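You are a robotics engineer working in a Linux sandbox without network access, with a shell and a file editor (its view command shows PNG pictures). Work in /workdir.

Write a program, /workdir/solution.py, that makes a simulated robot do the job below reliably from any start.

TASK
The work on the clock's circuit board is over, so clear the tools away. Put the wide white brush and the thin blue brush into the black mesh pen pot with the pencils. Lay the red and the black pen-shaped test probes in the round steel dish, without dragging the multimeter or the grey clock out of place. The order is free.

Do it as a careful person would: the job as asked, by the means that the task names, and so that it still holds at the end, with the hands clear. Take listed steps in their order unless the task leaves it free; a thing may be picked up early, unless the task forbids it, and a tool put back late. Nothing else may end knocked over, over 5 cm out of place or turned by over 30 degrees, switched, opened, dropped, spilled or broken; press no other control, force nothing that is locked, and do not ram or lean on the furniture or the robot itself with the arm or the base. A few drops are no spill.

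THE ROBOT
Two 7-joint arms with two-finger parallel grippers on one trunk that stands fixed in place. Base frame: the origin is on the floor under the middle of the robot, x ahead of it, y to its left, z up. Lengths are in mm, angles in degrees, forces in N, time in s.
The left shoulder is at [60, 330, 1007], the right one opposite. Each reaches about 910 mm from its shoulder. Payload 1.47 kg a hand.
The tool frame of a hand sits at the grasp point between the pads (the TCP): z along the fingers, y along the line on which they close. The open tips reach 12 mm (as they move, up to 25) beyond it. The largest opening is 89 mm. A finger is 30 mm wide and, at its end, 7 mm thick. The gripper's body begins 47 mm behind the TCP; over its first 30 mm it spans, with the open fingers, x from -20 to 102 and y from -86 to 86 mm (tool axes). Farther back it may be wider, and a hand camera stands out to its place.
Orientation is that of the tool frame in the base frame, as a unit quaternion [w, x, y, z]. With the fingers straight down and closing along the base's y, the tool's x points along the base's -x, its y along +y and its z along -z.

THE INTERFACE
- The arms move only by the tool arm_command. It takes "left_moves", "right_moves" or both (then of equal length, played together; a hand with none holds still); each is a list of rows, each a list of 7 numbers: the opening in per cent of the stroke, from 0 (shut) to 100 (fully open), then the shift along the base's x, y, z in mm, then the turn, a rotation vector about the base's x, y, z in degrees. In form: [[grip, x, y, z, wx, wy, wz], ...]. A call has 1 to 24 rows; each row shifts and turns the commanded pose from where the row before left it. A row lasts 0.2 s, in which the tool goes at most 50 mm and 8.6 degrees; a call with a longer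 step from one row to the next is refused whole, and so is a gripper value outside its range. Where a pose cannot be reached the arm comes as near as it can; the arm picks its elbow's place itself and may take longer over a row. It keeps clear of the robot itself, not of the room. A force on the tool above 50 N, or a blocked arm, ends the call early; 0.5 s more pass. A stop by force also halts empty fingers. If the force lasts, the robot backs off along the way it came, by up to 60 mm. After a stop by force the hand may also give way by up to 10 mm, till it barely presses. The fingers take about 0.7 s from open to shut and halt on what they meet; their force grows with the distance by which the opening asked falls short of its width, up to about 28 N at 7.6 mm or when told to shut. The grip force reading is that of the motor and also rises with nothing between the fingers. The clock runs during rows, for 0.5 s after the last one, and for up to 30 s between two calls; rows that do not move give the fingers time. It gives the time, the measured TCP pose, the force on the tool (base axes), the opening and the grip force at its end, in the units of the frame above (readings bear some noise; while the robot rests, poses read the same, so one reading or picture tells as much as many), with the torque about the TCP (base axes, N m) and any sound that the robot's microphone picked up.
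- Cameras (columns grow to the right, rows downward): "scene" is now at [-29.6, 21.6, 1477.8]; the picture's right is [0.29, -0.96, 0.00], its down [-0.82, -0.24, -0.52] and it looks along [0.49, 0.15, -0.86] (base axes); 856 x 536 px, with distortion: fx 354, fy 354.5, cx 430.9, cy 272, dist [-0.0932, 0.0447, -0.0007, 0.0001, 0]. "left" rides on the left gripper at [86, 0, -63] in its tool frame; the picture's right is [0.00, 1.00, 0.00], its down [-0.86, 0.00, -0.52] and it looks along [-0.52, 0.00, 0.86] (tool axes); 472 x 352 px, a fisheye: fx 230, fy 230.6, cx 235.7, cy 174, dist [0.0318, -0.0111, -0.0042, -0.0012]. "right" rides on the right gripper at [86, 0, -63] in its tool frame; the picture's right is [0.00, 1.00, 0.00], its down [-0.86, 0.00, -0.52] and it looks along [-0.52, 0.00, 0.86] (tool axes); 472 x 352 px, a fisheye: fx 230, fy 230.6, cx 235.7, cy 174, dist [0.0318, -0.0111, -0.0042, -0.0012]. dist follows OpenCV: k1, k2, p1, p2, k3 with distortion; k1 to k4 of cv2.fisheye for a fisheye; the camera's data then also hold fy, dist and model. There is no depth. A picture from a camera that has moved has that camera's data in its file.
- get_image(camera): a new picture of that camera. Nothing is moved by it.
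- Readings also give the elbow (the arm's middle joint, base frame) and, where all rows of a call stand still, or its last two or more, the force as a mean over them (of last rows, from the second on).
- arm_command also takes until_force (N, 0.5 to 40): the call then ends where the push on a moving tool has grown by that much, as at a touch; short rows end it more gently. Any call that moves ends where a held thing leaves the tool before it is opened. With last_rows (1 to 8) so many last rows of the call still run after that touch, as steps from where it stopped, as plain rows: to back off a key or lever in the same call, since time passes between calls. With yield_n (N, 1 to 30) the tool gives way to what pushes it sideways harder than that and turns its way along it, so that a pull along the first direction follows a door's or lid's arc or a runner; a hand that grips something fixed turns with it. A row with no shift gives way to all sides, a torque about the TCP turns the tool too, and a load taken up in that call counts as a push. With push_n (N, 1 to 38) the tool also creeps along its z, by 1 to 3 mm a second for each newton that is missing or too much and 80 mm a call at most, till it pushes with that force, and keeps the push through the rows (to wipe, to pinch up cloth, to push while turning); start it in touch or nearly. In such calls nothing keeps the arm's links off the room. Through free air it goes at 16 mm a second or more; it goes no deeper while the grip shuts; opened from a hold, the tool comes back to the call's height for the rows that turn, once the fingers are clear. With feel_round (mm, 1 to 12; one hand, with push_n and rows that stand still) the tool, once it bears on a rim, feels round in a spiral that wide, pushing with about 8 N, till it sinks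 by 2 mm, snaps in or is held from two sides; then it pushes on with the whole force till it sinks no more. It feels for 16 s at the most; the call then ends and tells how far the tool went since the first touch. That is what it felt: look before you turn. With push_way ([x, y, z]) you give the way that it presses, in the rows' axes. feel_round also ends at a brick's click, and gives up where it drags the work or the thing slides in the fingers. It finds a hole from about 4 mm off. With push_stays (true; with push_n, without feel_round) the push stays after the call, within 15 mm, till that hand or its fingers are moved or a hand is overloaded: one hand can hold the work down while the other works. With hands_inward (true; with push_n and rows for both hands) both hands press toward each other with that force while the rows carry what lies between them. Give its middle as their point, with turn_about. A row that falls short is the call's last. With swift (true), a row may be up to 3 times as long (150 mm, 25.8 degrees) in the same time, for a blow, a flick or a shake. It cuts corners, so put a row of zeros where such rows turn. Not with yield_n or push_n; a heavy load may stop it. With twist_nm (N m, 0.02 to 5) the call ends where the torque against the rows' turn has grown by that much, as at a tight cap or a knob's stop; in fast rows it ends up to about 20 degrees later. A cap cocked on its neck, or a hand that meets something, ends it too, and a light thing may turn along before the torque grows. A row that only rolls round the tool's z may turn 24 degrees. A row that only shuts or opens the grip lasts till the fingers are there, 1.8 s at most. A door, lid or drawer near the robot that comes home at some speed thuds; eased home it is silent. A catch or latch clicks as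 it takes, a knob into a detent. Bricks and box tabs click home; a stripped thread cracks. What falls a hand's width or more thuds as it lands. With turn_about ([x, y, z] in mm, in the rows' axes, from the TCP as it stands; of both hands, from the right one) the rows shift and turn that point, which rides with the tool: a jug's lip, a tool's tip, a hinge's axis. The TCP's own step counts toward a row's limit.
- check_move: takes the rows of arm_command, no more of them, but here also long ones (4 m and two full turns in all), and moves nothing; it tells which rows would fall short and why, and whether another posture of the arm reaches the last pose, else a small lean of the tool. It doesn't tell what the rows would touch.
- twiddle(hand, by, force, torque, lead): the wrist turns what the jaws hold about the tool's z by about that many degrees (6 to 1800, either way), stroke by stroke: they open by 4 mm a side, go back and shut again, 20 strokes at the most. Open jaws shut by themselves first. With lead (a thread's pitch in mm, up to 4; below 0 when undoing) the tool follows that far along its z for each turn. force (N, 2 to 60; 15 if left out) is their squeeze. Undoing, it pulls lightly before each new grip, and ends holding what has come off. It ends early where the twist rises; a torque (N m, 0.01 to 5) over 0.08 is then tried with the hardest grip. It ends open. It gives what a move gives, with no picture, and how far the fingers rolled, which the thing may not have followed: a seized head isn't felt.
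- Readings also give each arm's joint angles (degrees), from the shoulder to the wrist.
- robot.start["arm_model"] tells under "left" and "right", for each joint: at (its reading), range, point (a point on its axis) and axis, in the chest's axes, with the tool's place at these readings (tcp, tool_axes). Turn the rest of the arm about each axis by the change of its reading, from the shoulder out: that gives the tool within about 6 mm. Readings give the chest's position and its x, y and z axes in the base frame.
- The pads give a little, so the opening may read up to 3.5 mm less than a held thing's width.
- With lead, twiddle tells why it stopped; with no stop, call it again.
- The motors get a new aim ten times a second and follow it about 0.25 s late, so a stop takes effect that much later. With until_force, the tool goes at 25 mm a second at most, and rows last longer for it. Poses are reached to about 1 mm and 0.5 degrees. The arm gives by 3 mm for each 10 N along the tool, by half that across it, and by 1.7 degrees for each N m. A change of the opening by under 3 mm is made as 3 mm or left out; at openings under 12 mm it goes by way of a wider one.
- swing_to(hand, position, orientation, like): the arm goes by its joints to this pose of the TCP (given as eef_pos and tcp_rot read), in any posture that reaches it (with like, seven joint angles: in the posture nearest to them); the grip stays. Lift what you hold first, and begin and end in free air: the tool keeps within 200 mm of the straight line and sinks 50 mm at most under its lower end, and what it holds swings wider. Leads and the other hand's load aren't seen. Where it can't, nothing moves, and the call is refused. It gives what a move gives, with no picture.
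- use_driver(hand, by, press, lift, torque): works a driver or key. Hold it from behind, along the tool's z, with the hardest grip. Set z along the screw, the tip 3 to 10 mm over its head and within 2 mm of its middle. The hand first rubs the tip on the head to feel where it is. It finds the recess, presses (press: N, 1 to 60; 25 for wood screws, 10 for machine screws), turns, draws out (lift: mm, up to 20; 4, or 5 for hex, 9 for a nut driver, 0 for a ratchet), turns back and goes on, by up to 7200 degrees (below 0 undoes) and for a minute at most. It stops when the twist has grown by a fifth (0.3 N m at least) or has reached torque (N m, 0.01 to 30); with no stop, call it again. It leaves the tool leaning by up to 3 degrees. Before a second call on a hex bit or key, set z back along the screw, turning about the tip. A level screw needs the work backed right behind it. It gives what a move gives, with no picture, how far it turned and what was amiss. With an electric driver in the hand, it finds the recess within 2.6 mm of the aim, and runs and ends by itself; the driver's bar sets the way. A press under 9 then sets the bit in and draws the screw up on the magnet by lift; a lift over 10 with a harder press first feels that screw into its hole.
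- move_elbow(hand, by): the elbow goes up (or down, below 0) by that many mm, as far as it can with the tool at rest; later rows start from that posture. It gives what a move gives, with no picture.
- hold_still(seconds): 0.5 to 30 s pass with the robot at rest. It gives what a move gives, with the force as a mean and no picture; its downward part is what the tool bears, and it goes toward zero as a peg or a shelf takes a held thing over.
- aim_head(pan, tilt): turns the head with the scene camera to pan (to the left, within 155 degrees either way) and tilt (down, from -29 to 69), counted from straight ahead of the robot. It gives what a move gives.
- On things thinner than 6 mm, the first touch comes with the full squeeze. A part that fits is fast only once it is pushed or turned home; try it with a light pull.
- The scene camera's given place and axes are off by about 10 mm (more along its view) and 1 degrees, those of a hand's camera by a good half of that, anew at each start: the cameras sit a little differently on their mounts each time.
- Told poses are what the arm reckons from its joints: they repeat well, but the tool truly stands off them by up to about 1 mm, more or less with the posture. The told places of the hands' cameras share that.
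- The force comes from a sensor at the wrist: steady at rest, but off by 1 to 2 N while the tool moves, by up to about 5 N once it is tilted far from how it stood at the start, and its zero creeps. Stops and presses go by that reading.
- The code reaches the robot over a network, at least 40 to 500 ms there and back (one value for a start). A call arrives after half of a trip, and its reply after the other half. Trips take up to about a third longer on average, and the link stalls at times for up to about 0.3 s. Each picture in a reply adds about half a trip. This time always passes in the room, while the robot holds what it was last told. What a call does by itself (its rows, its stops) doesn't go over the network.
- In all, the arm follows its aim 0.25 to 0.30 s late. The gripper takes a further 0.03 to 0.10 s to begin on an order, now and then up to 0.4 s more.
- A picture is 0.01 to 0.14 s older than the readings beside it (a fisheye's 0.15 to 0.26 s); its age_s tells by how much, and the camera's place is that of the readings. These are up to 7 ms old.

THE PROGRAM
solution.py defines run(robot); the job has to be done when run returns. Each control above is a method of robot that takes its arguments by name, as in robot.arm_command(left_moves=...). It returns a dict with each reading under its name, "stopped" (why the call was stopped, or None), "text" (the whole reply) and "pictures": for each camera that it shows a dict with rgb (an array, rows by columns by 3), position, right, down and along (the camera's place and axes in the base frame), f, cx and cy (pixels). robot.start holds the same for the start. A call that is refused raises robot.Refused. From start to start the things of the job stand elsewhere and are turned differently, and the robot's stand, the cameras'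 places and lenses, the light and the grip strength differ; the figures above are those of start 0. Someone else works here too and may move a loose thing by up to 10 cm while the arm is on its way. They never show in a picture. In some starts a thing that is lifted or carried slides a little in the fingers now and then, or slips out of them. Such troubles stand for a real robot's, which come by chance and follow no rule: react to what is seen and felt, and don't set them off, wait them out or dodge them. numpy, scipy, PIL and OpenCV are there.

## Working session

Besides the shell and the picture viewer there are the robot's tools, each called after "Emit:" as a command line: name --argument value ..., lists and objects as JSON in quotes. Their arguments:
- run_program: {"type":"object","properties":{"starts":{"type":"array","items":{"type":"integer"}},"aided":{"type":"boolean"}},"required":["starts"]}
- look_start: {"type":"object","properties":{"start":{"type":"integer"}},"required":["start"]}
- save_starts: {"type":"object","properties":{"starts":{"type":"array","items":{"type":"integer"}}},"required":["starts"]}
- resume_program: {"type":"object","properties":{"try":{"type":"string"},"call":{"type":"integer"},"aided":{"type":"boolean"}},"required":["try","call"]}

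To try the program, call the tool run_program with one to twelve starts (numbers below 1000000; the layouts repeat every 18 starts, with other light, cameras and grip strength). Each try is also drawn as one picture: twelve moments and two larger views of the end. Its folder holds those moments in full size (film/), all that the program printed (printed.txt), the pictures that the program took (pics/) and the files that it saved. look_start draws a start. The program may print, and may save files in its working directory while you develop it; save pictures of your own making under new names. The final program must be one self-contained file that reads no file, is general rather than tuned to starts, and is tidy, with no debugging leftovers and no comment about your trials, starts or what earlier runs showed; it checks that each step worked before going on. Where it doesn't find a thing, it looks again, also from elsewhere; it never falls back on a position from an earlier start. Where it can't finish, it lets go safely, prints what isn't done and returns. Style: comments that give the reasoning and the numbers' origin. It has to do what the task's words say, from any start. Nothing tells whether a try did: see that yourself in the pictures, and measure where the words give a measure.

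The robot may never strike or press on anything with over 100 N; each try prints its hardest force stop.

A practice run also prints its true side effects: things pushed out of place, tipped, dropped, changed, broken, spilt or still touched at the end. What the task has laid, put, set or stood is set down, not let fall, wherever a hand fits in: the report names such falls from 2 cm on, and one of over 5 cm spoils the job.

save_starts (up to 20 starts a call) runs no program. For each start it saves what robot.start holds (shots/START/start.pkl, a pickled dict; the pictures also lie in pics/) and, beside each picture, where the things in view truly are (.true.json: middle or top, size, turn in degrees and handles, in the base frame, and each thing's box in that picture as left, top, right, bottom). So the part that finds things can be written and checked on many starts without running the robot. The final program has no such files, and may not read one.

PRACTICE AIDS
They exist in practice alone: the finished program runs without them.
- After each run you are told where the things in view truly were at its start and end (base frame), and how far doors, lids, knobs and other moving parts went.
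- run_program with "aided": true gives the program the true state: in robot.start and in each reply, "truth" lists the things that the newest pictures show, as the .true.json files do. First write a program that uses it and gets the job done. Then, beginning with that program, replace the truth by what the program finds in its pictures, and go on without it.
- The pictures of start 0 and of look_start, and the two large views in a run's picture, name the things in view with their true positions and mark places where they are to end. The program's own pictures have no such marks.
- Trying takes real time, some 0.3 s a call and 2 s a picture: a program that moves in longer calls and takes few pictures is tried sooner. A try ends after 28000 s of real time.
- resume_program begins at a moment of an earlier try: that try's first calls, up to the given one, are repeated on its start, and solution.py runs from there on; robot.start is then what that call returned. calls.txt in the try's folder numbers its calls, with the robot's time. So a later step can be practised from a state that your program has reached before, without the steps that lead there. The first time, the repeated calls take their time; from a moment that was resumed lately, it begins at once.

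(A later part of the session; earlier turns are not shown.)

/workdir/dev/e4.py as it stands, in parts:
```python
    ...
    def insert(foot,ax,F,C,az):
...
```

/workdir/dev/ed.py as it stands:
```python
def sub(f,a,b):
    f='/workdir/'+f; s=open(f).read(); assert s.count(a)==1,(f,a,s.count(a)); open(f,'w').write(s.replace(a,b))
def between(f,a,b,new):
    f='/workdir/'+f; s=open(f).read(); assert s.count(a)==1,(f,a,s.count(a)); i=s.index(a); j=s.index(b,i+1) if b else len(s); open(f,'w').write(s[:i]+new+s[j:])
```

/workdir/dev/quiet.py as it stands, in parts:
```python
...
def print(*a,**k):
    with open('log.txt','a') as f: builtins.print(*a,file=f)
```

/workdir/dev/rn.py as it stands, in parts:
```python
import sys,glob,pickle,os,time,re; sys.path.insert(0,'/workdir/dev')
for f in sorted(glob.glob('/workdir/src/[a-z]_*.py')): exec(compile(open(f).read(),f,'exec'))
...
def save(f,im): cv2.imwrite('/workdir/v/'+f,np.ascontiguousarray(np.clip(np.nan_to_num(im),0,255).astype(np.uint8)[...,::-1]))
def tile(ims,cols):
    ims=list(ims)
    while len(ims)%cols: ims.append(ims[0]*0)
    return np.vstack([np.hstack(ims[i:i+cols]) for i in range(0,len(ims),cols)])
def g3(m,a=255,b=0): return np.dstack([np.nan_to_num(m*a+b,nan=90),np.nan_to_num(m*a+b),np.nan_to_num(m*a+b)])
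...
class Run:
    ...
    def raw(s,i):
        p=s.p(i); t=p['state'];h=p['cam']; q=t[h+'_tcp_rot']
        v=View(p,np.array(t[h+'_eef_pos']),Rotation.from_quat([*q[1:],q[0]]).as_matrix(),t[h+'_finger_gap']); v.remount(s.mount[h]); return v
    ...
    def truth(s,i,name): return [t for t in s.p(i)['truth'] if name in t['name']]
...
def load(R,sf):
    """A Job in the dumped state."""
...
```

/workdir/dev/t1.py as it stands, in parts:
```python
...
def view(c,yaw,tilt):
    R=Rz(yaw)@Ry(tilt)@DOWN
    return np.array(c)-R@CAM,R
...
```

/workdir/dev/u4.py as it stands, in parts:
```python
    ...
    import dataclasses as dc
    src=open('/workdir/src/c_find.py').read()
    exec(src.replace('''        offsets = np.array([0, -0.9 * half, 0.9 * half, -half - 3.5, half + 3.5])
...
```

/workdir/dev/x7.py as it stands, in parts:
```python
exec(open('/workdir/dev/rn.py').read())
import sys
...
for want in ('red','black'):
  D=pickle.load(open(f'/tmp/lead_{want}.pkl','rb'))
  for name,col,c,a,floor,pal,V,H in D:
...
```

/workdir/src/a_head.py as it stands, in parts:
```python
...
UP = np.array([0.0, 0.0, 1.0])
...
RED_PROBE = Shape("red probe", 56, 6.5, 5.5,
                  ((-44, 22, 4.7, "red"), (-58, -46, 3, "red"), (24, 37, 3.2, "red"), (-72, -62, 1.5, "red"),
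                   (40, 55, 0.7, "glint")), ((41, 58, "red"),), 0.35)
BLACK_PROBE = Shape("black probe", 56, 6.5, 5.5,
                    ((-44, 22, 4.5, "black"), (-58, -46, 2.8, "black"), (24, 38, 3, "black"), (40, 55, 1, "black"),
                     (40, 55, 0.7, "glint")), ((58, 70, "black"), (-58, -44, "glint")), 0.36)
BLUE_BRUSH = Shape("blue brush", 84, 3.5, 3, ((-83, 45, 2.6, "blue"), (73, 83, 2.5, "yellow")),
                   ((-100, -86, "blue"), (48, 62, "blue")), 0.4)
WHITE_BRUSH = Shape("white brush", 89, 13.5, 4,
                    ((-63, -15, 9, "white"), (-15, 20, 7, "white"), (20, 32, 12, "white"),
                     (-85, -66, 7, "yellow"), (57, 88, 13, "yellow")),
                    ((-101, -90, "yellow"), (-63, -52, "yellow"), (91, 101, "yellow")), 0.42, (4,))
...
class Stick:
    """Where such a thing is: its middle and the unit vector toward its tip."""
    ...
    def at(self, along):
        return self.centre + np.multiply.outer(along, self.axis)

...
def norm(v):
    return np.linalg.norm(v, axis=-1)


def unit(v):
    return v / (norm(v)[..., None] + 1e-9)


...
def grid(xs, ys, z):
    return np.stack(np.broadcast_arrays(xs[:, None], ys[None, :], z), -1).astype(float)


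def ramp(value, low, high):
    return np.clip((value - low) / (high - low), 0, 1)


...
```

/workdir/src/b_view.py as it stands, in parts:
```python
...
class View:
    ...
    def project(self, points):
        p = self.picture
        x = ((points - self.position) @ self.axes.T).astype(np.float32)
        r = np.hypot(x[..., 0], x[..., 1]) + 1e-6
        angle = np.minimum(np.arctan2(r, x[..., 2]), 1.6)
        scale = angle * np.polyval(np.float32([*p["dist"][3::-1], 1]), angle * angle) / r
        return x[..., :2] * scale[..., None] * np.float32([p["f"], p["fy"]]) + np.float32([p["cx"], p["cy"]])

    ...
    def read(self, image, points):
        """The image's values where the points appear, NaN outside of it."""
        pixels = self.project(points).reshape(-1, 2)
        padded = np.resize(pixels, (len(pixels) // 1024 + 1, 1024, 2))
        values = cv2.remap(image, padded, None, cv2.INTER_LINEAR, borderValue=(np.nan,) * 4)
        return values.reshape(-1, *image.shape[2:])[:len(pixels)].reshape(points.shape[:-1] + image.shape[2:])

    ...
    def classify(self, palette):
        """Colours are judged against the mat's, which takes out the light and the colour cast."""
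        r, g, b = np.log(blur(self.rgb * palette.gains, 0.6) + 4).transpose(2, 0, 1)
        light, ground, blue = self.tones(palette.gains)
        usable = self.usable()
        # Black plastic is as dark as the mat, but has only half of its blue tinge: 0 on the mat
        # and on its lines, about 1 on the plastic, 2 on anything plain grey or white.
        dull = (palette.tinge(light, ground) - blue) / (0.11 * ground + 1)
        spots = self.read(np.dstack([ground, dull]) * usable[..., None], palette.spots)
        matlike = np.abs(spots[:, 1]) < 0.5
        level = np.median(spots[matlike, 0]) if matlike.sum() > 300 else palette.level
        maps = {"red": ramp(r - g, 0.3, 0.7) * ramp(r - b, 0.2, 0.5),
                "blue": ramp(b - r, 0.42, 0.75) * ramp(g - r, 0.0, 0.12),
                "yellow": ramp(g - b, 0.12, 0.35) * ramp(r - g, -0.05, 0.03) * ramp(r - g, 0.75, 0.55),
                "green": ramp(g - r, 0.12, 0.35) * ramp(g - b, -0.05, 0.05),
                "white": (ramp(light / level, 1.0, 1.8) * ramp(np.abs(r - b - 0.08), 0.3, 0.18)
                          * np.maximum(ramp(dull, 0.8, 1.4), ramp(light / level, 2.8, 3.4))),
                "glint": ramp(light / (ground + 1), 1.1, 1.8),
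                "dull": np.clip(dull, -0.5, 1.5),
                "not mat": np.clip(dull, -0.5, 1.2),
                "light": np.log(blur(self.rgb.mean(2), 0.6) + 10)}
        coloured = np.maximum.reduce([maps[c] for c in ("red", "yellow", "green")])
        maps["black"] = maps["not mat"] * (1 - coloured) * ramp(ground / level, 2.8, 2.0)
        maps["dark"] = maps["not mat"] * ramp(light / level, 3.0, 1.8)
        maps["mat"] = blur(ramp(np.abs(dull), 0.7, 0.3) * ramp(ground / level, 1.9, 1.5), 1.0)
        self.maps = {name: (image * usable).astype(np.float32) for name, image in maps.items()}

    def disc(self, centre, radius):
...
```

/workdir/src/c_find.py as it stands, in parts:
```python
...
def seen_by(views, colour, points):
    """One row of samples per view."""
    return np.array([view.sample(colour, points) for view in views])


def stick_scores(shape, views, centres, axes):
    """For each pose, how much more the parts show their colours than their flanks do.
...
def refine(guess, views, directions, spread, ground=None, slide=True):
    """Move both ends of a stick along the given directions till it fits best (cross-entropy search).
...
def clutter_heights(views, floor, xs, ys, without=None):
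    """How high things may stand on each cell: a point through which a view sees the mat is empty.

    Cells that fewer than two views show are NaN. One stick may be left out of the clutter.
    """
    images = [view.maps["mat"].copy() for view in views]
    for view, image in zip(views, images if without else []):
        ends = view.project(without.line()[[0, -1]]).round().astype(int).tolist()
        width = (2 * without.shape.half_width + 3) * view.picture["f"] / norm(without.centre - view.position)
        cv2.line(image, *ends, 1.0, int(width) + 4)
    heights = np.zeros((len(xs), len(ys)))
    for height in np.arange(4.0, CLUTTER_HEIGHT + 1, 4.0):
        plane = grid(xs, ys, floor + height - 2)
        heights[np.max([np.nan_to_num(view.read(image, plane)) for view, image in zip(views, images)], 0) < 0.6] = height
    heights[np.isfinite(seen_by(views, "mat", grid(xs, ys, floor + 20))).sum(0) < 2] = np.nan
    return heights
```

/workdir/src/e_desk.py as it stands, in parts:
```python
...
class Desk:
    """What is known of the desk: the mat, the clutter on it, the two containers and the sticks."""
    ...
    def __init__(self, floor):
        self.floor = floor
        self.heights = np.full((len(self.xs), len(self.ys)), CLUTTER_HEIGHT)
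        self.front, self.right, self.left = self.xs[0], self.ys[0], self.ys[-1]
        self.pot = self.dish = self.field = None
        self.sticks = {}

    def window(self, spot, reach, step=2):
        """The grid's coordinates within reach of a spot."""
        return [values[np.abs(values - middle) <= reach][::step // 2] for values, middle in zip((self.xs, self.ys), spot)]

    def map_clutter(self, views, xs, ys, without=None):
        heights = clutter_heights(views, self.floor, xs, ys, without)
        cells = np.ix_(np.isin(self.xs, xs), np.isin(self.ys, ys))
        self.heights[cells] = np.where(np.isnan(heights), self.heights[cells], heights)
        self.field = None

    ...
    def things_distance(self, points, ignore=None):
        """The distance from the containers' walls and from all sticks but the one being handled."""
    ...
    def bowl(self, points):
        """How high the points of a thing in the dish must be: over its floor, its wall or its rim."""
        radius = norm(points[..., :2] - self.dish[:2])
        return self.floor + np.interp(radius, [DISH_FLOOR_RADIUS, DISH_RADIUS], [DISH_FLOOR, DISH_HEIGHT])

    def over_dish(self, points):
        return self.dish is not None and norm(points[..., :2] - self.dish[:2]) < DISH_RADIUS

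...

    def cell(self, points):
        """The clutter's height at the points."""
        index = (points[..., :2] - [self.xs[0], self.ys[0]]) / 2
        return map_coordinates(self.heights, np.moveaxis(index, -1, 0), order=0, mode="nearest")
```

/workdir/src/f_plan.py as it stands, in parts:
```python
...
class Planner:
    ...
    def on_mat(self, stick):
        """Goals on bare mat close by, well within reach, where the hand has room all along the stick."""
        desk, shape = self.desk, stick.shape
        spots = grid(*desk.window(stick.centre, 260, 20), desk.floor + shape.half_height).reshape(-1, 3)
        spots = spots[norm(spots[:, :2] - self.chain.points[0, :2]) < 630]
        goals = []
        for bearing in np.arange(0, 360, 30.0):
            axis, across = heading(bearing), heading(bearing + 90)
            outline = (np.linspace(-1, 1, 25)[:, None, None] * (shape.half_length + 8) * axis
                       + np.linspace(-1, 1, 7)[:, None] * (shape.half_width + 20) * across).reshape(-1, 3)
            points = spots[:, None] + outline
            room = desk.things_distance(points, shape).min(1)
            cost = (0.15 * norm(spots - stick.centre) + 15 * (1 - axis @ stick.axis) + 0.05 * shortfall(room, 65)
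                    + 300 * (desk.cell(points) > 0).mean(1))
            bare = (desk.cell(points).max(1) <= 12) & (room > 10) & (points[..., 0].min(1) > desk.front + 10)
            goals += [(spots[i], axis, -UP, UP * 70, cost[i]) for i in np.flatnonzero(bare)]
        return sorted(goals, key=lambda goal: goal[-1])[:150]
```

View /workdir/v/a.png

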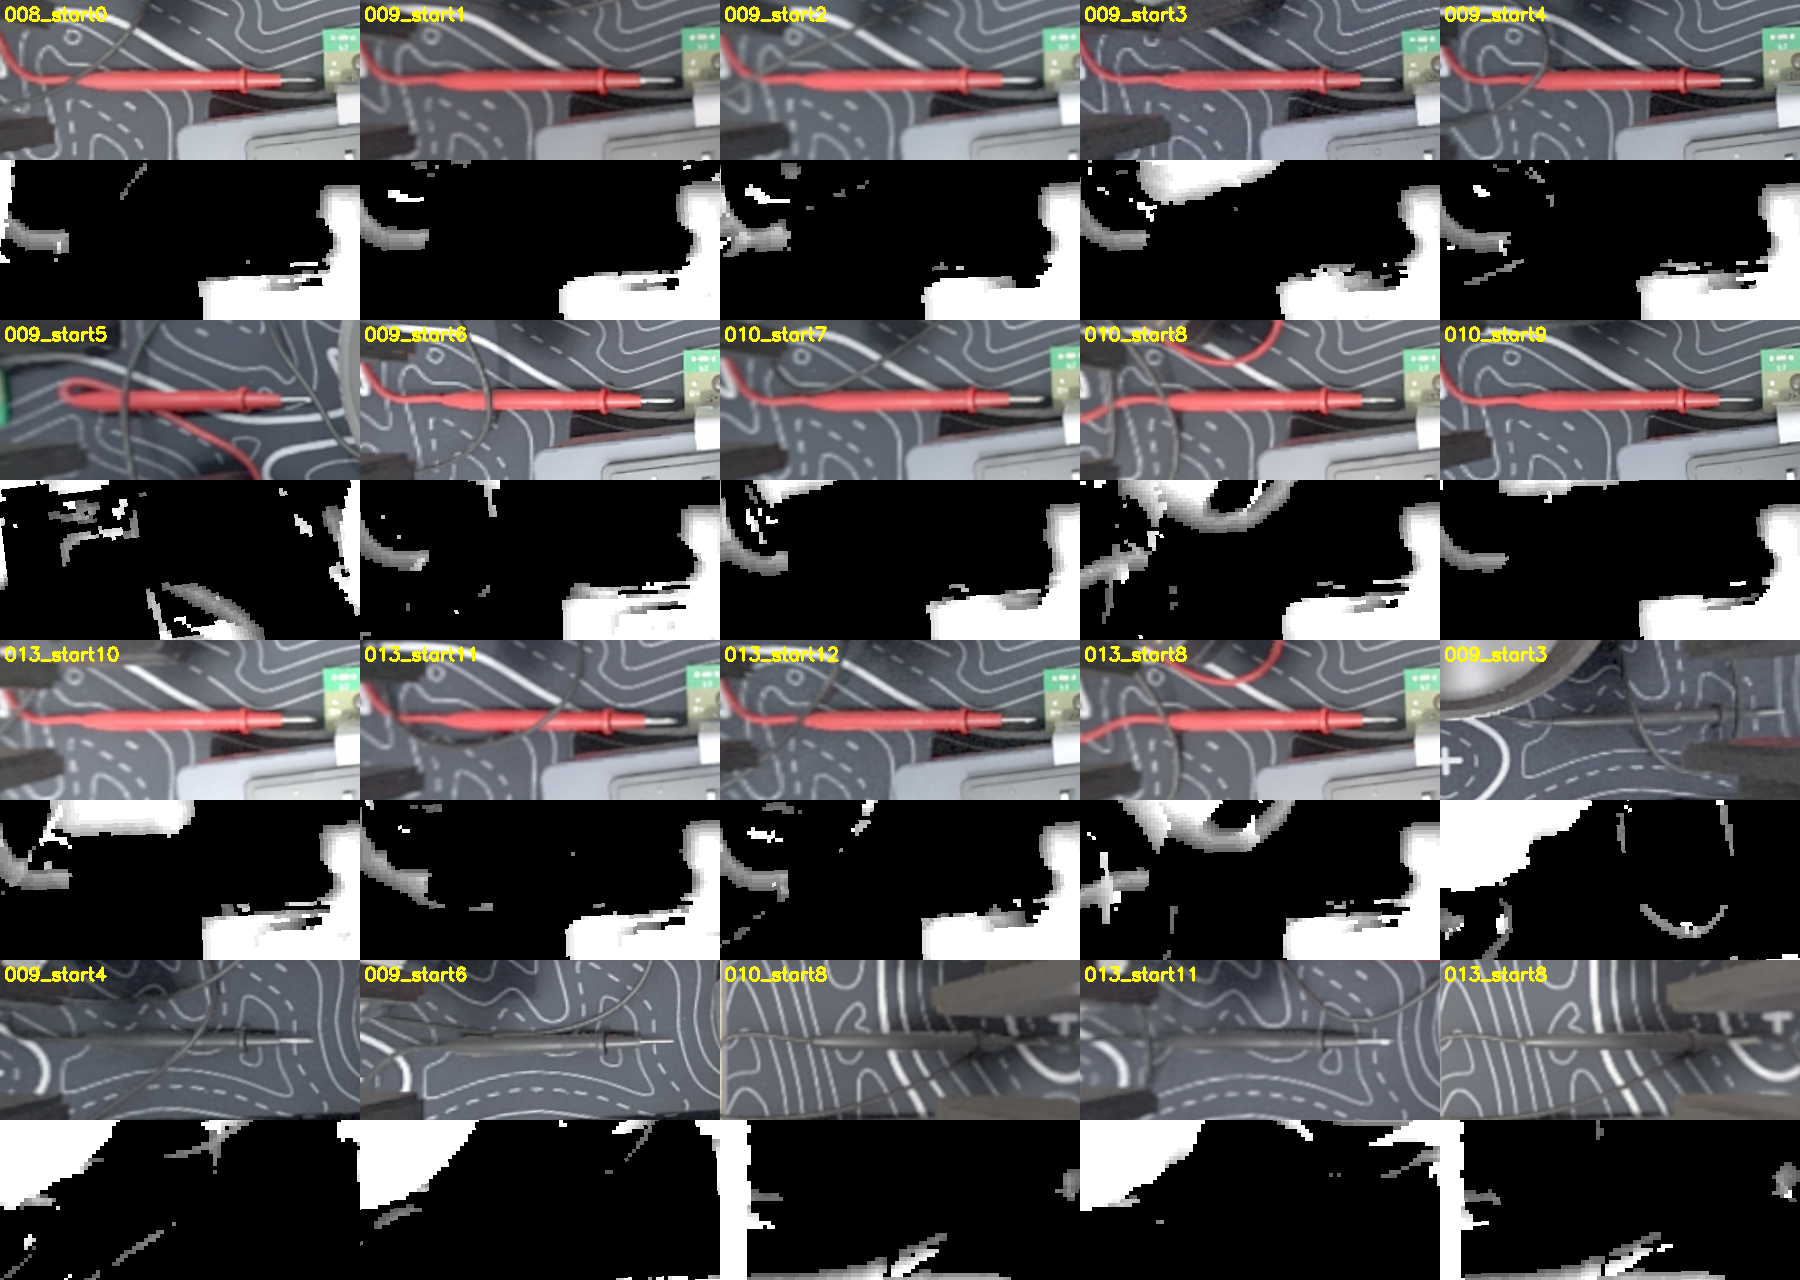

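```bash
cd /workdir; cp -r src /workdir/dev/src_013; cat > /tmp/p1.py <<'EOF'
import sys; sys.path.insert(0,'/workdir/dev')
from ed import *
# ---- lead map
sub('src/b_view.py','''        self.maps = {name: (image * usable).astype(np.float32) for name, image in maps.items()}
''','''        # A lead is red, or a thin black line that is neither one of the mat's nor a red thing's fringe.
        line = (np.clip(maps["black"], 0, 1) * ramp(light / (ground + 1), 1.35, 1.1)
                * (1 - cv2.dilate(maps["red"], np.ones((5, 5)))))
        maps["lead"] = np.maximum(cv2.morphologyEx(line, cv2.MORPH_TOPHAT, np.ones((9, 9))), 0.6 * maps["red"])
        self.maps = {name: (image * usable).astype(np.float32) for name, image in maps.items()}

    def without(self, stick, colour, value):
        """A colour's map with a stick, if one is given, painted over with this value."""
        image = self.maps[colour].copy()
        if stick:
            ends = self.project(stick.line()[[0, -1]]).round().astype(int).tolist()
            width = (2 * stick.shape.half_width + 3) * self.picture["f"] / norm(stick.centre - self.position)
            cv2.line(image, *ends, value, int(width) + 3)
        return image
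''')
between('src/c_find.py','''    images = [view.maps["mat"].copy() for view in views]''','''    heights = np.zeros((len(xs), len(ys)))''','''    images = [view.without(without, "mat", 1.0) for view in views]
''')
sub('src/c_find.py','''    heights[np.isfinite(seen_by(views, "mat", grid(xs, ys, floor + 20))).sum(0) < 2] = np.nan
    return heights
''','''    heights[np.isfinite(seen_by(views, "mat", grid(xs, ys, floor + 20))).sum(0) < 2] = np.nan
    return heights


def lead_traces(views, floor, xs, ys, without=None):
    """How surely a lead lies on each cell, or arches over it: two views must agree on the point."""
    images = [view.without(without, "lead", 0.0) for view in views]
    samples = [[np.nan_to_num(view.read(image, grid(xs, ys, floor + height))) for view, image in zip(views, images)]
               for height in (2, 5, 8, 12)]
    return ramp(np.sort(samples, 1)[:, -2].max(0), 0.15, 0.45)
''')
sub('src/e_desk.py','''        self.front, self.right, self.left = self.xs[0]''','''        self.leads = np.zeros_like(self.heights)
        self.front, self.right, self.left = self.xs[0]''')
sub('src/e_desk.py','''        self.field = None

    def find_edges''','''        self.leads[cells] = lead_traces(views, self.floor, xs, ys, without)
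        self.field = None

    def find_edges''')
between('src/e_desk.py','''    def cell(self, points):''',None,'''    def cell(self, cells, points):
        """What a map of the desk holds at the points."""
        index = (points[..., :2] - [self.xs[0], self.ys[0]]) / 2
        return map_coordinates(cells, np.moveaxis(index, -1, 0), order=0, mode="nearest")

    def bears(self, shape, centres, axes):
        """Which poses are those of a stick at rest: on the desk, and nowhere near afloat."""
        points = centres[..., None, :] + np.linspace(-1, 1, 15)[:, None] * shape.half_length * axes[..., None, :]
        under = self.floor + self.cell(self.heights, points)
        if self.dish is not None:
            under = np.where(self.over_dish(points), self.bowl(points), under)
        return ((centres[..., 0] > self.front - 10) & (np.abs(axes[..., 2]) < 0.65)
                & ((points[..., 2] - under).min(-1) < shape.half_height + 12))


''')
sub('src/f_plan.py','''                    + 300 * (desk.cell(points) > 0).mean(1))
            bare = (desk.cell(points).max(1) <= 12)''','''                    + 300 * (heights > 0).mean(1))
            bare = (heights.max(1) <= 12)''')
sub('src/f_plan.py','''            room = desk.things_distance(points, shape).min(1)
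''','''            room, heights = desk.things_distance(points, shape).min(1), desk.cell(desk.heights, points)
''')
EOF
python /tmp/p1.py; cat > dev/x8.py <<'EOF'
exec(open('/workdir/dev/rn.py').read())
ims=[]
print('s',list(range(-46,15,4)))
for want in ('red','black'):
  D=pickle.load(open(f'/tmp/lead_{want}.pkl','rb'))
  for name,col,c,a,floor,pal,V,H in D:
    for v in V: v.classify(pal)
    shape=RED_PROBE if want=='red' else BLACK_PROBE
    s=Stick(shape,c,a); d=Desk(floor); d.map_clutter(V,*d.window(c,170),without=s)
    ac=unit(np.cross(UP,a))
    zone=np.arange(-17,18,1.)[:,None,None]*a+np.arange(-18,19,1.)[None,:,None]*ac
    print(f'{name:12s} {want:5s}',' '.join('%3.0f'%(d.cell(d.leads,s.at(x)+zone).sum()/3) for x in range(-46,15,4)))
    if want=='black' and not any(k in name for k in ('start3','start4','start6','start11','start8')): continue
    pl=c+np.arange(-40,40,.5)[:,None,None]*ac+np.arange(-100,80,.5)[None,:,None]*a
    im=255*(np.nan_to_num(H.read(H.rgb,pl))/255)**0.55
    im=np.ascontiguousarray(np.vstack([im,g3(d.cell(d.leads,pl))])); cv2.putText(im,f'{name}',(4,20),0,.6,(255,255,0),2); ims.append(im)
save('a.png',tile(ims,5))
EOF
python dev/x8.py
```

```text
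s [-46, -42, -38, -34, -30, -26, -22, -18, -14, -10, -6, -2, 2, 6, 10, 14]
008_start0   red    13  13  13  13   8   2   0   0   0   0   3   7  10  11  15  20
009_start1   red     0   0   1   1   1   1   1   2   2   3   3   3   3   4   6  10
009_start2   red    24  15   7   2   0   0   0   0   0   0   0   0   0   1   2   2
009_start3   red    12  11   8   5   1   0   0   0   4   7  14  20  24  28  34  43
009_start4   red    22  15  14  14  13   3   0   1   5  12  21  31  39  44  49  55
009_start5   red    22  21  20  20  25  33  42  47  45  40  36  36  34  28  19  11
009_start6   red    22  22  22  22  22  21  16   6   5  15  26  34  43  50  58  66
010_start7   red     3   8   9   9   9   9   9   9   9   5   1   1   2   3   5   8
010_start8   red    35  31  31  22  20  19  17  14  11   7   5   3   3   3   3   6
010_start9   red     0   0   0   0   0   0   0   0   1   3   6  10  15  21  28  34
013_start10  red     0   0   0   0   0   0   0   0   1   7  15  24  29  30  31  34
013_start11  red    55  48  41  35  30  24  17  11   8  14  18  19  21  21  22  22
013_start12  red    13  13  13  13  13  12   8   4   1   1   5  10  13  15  17  18
013_start8   red    35  28  27  18  16  16  14  11  10  10  11  11  13  17  18  23
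008_start0   black   0   0   0   0   0   0   0   0   0   0   0   0   0   0   0   0
009_start1   black   0   0   0   0   0   0   0   0   0   0   0   0   0   0   0   0
009_start2   black   0   0   0   0   0   0   0   0   0   0   0   0   0   0   0   0
009_start3   black   3   3   3   3   4  13  17  21  30  37  39  39  39  37  27  22
009_start4   black  19  21  26  32  36  36  33  32  32  38  36  27  20  14  12  12
009_start5   black   0   0   0   0   0   0   0   0   0   0   0   0   0   0   0   0
009_start6   black   1   0   0   0   0   0   0   0   0   0   0   0   3   8  14  16
010_start7   black   1   1   0   0   0   0   0   0   0   0   0   0   0   0   0   0
010_start8   black   4   3   3   2   2   2   2   2   6   6   9  17  23  29  31  31
010_start9   black   3   0   0   0   0   0   0   0   0   0   0   0   0   0   0   0
013_start10  black   2   1   1   1   0   0   1   1   1   1   1   1   1   1   1   0
013_start11  black  16   4   1   1   0   0   0   0   0   0   0   1   4   9  13  16
013_start12  black  13  12  12   6   1   0   1   1   1   1   1   1   0   1   1   1
013_start8   black  10   9   8   8   7   7   6   8  11  13  19  27  35  40  41  40
```

View /workdir/v/a.png

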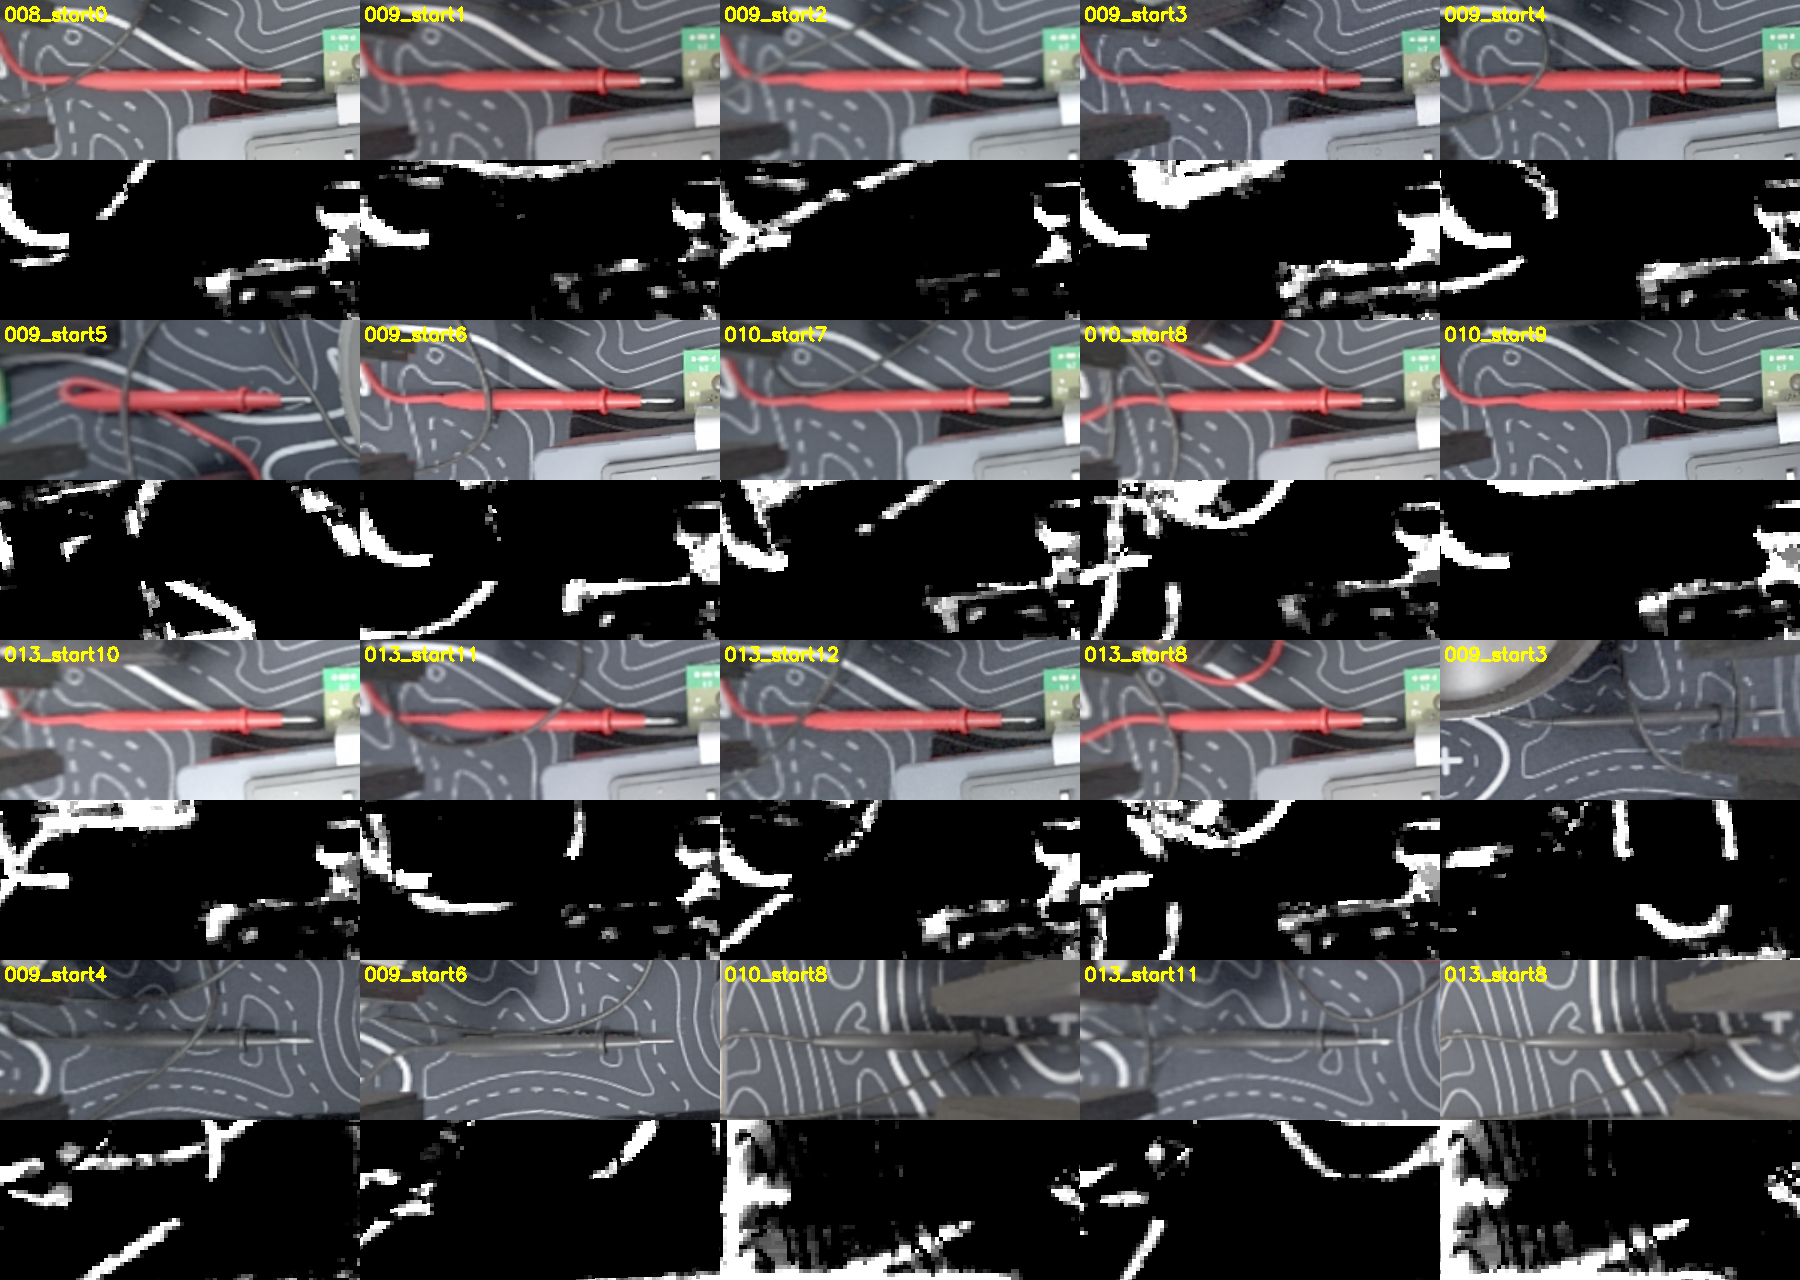

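```bash
cd /workdir; cat > dev/x9.py <<'EOF'
exec(open('/workdir/dev/rn.py').read())
# all in-hand cases of brushes: own view + watcher views
cases=[]
for name in sorted(os.listdir('/workdir/runs')):
    if not ('010'<=name<'011' or '013'<=name<'014' or name>='016'): continue
    L=open(f'/workdir/runs/{name}/log.txt').read().split('\n')
    R=None
    for i,l in enumerate(L):
        if 'see_in_hand' in l and 'brush' in l:
            R=R or Run(name)
            pics=[]
            for k in range(i-1,0,-1):
                m=re.search(r'look p(\d+) (\w+)',L[k])
                if m:
                    pics.append(int(m.group(1)))
                    if m.group(2)=='right': break
            own=R.p(pics[-1]); nm='fine' if 'blue' in l else 'flat'
            T=[t for q in pics for t in R.truth(q,nm)]
            if own['held'] and T: cases.append((name,pics,[R.raw(q) for q in pics],[R.pal[R.p(q)['cam']] for q in pics],own['held'],T[-1]))
pickle.dump(cases,open('/tmp/hand_cases.pkl','wb')); print(len(cases))
EOF
python dev/x9.py; cat > dev/x10.py <<'EOF'
exec(open('/workdir/dev/rn.py').read())
C=pickle.load(open('/tmp/hand_cases.pkl','rb')); ims=[]
sl=np.arange(-30,31,6.)
for name,pics,V,P,held,T in C:
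    for v,p in zip(V,P): v.classify(p)
    own=V[-1]; shape=BLUE_BRUSH if 'blue' in held[0] else WHITE_BRUSH
    s=Stick(shape,own.tcp+own.tool@held[1],own.tool@held[2]); tc=np.array(T['centre'])
    pads=own.tcp+18*own.tool[:,2]
    s2=refine(s,V,[0.4*own.tool[:,1],np.cross(own.tool[:,1],s.axis)],2,slide=False)
    sc,cov=stick_scores(shape,V,s2.at(sl),np.tile(s2.axis,(len(sl),1)))
    tot=sc*np.maximum(cov,.5*len(V))/len(V)
    print(f'{name:12s}',pics,held[0][:4],'true slide %.0f off %.0f'%((tc-s.centre)@s.axis,norm(np.cross(tc-s.centre,s.axis))),'mean',np.int32(sc*100),'sum',np.int32(tot*100))
    if name=='013_start11' and len(ims)<4:
        for v in V:
            im=np.ascontiguousarray(255*(v.rgb/255)**0.6)
            for u in v.project(s2.at(np.array([-83,45,73,83.]))): cv2.circle(im,np.int32(u),3,(255,0,0),1)
            ims.append(cv2.resize(im,None,fx=1.5,fy=1.5))
save('a.png',tile(ims,2))
EOF
python dev/x10.py
```

```text
19
010_start10  [161, 160, 159] whit true slide 2 off 1 mean [ 4  4  5 12 28 36 28 18 11  5  3] sum [ 3  3  4  9 22 28 22 14  9  4  2]
010_start7   [56, 55, 54] blue true slide 0 off 0 mean [31 34 38 42 46 51 52 49 47 47 46] sum [26 29 33 35 40 44 45 42 40 40 37]
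010_start7   [67, 66, 65] whit true slide 3 off 0 mean [ 6 10 15 23 34 45 43 36 26 15  7] sum [ 4  7  9 14 21 28 28 24 17 10  4]
010_start8   [99, 98, 97] blue true slide 4 off 1 mean [34 38 43 48 55 60 62 64 65 67 65] sum [21 23 26 30 34 36 37 36 34 34 32]
010_start8   [102, 101, 100] blue true slide -25 off 1 mean [49 50 44 39 35 31 26 23 20 17 15] sum [33 35 31 27 24 21 18 16 14 12 11]
010_start8   [114, 113, 112] whit true slide 1 off 1 mean [ 5  6 12 29 39 43 35 27 18  8  5] sum [ 3  3  6 15 22 26 21 17 11  5  3]
010_start9   [49, 48, 47] blue true slide -3 off 1 mean [48 54 59 64 67 67 64 63 61 60 58] sum [40 45 49 53 55 56 54 51 48 47 44]
010_start9   [61, 60, 59] whit true slide -1 off 2 mean [ 0  0  2 11 18 23 16 10  4  2  0] sum [ 0  0  2  9 15 20 14  9  3  2  0]
013_start10  [61, 60] blue true slide 0 off 0 mean [57 62 67 71 72 75 67 64 58 57 53] sum [41 46 52 55 57 58 53 50 45 45 42]
013_start10  [73, 72, 71] whit true slide 2 off 1 mean [ 0  0  5 11 21 26 21 14 10  5  5] sum [ 0  0  4  9 17 20 15 10  7  3  3]
013_start11  [45, 44] blue true slide -0 off 1 mean [49 56 63 67 69 71 74 75 77 77 78] sum [35 41 47 51 51 52 51 51 51 49 49]
013_start11  [52, 51] blue true slide -1 off 1 mean [49 56 63 69 73 73 73 75 75 78 77] sum [35 41 46 53 54 56 55 55 54 53 52]
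013_start11  [59, 58] blue true slide 1 off 1 mean [46 53 59 65 66 69 71 73 75 76 76] sum [32 38 43 49 47 49 47 48 48 45 46]
013_start11  [96, 95] whit true slide 3 off 0 mean [ -4 -11  -8  -6  -1   3  -2  -5 -11 -13 -10] sum [-2 -6 -5 -4  0  2 -1 -2 -6 -7 -5]
013_start12  [53, 52, 51] blue true slide -0 off 2 mean [27 33 36 42 50 55 53 50 52 51 54] sum [18 21 23 27 33 36 35 32 33 31 32]
013_start12  [64, 63] whit true slide 2 off 4 mean [-4 -4  2 13 20 25 17  8  2 -2 -3] sum [-2 -2  1  7 12 16 11  6  1 -2 -2]
013_start8   [37, 36, 35] blue true slide 1 off 1 mean [35 41 47 53 57 61 61 60 61 58 57] sum [23 26 30 34 36 39 38 37 36 34 32]
013_start8   [40, 39, 38] blue true slide -19 off 1 mean [47 51 53 50 48 47 44 41 38 33 30] sum [31 34 36 33 31 30 28 27 24 21 19]
013_start8   [52, 51, 50] whit true slide 4 off 1 mean [ 2  4  8 14 19 23 20 11  4  0  0] sum [ 1  3  7 11 15 18 14  8  3  0  0]
```

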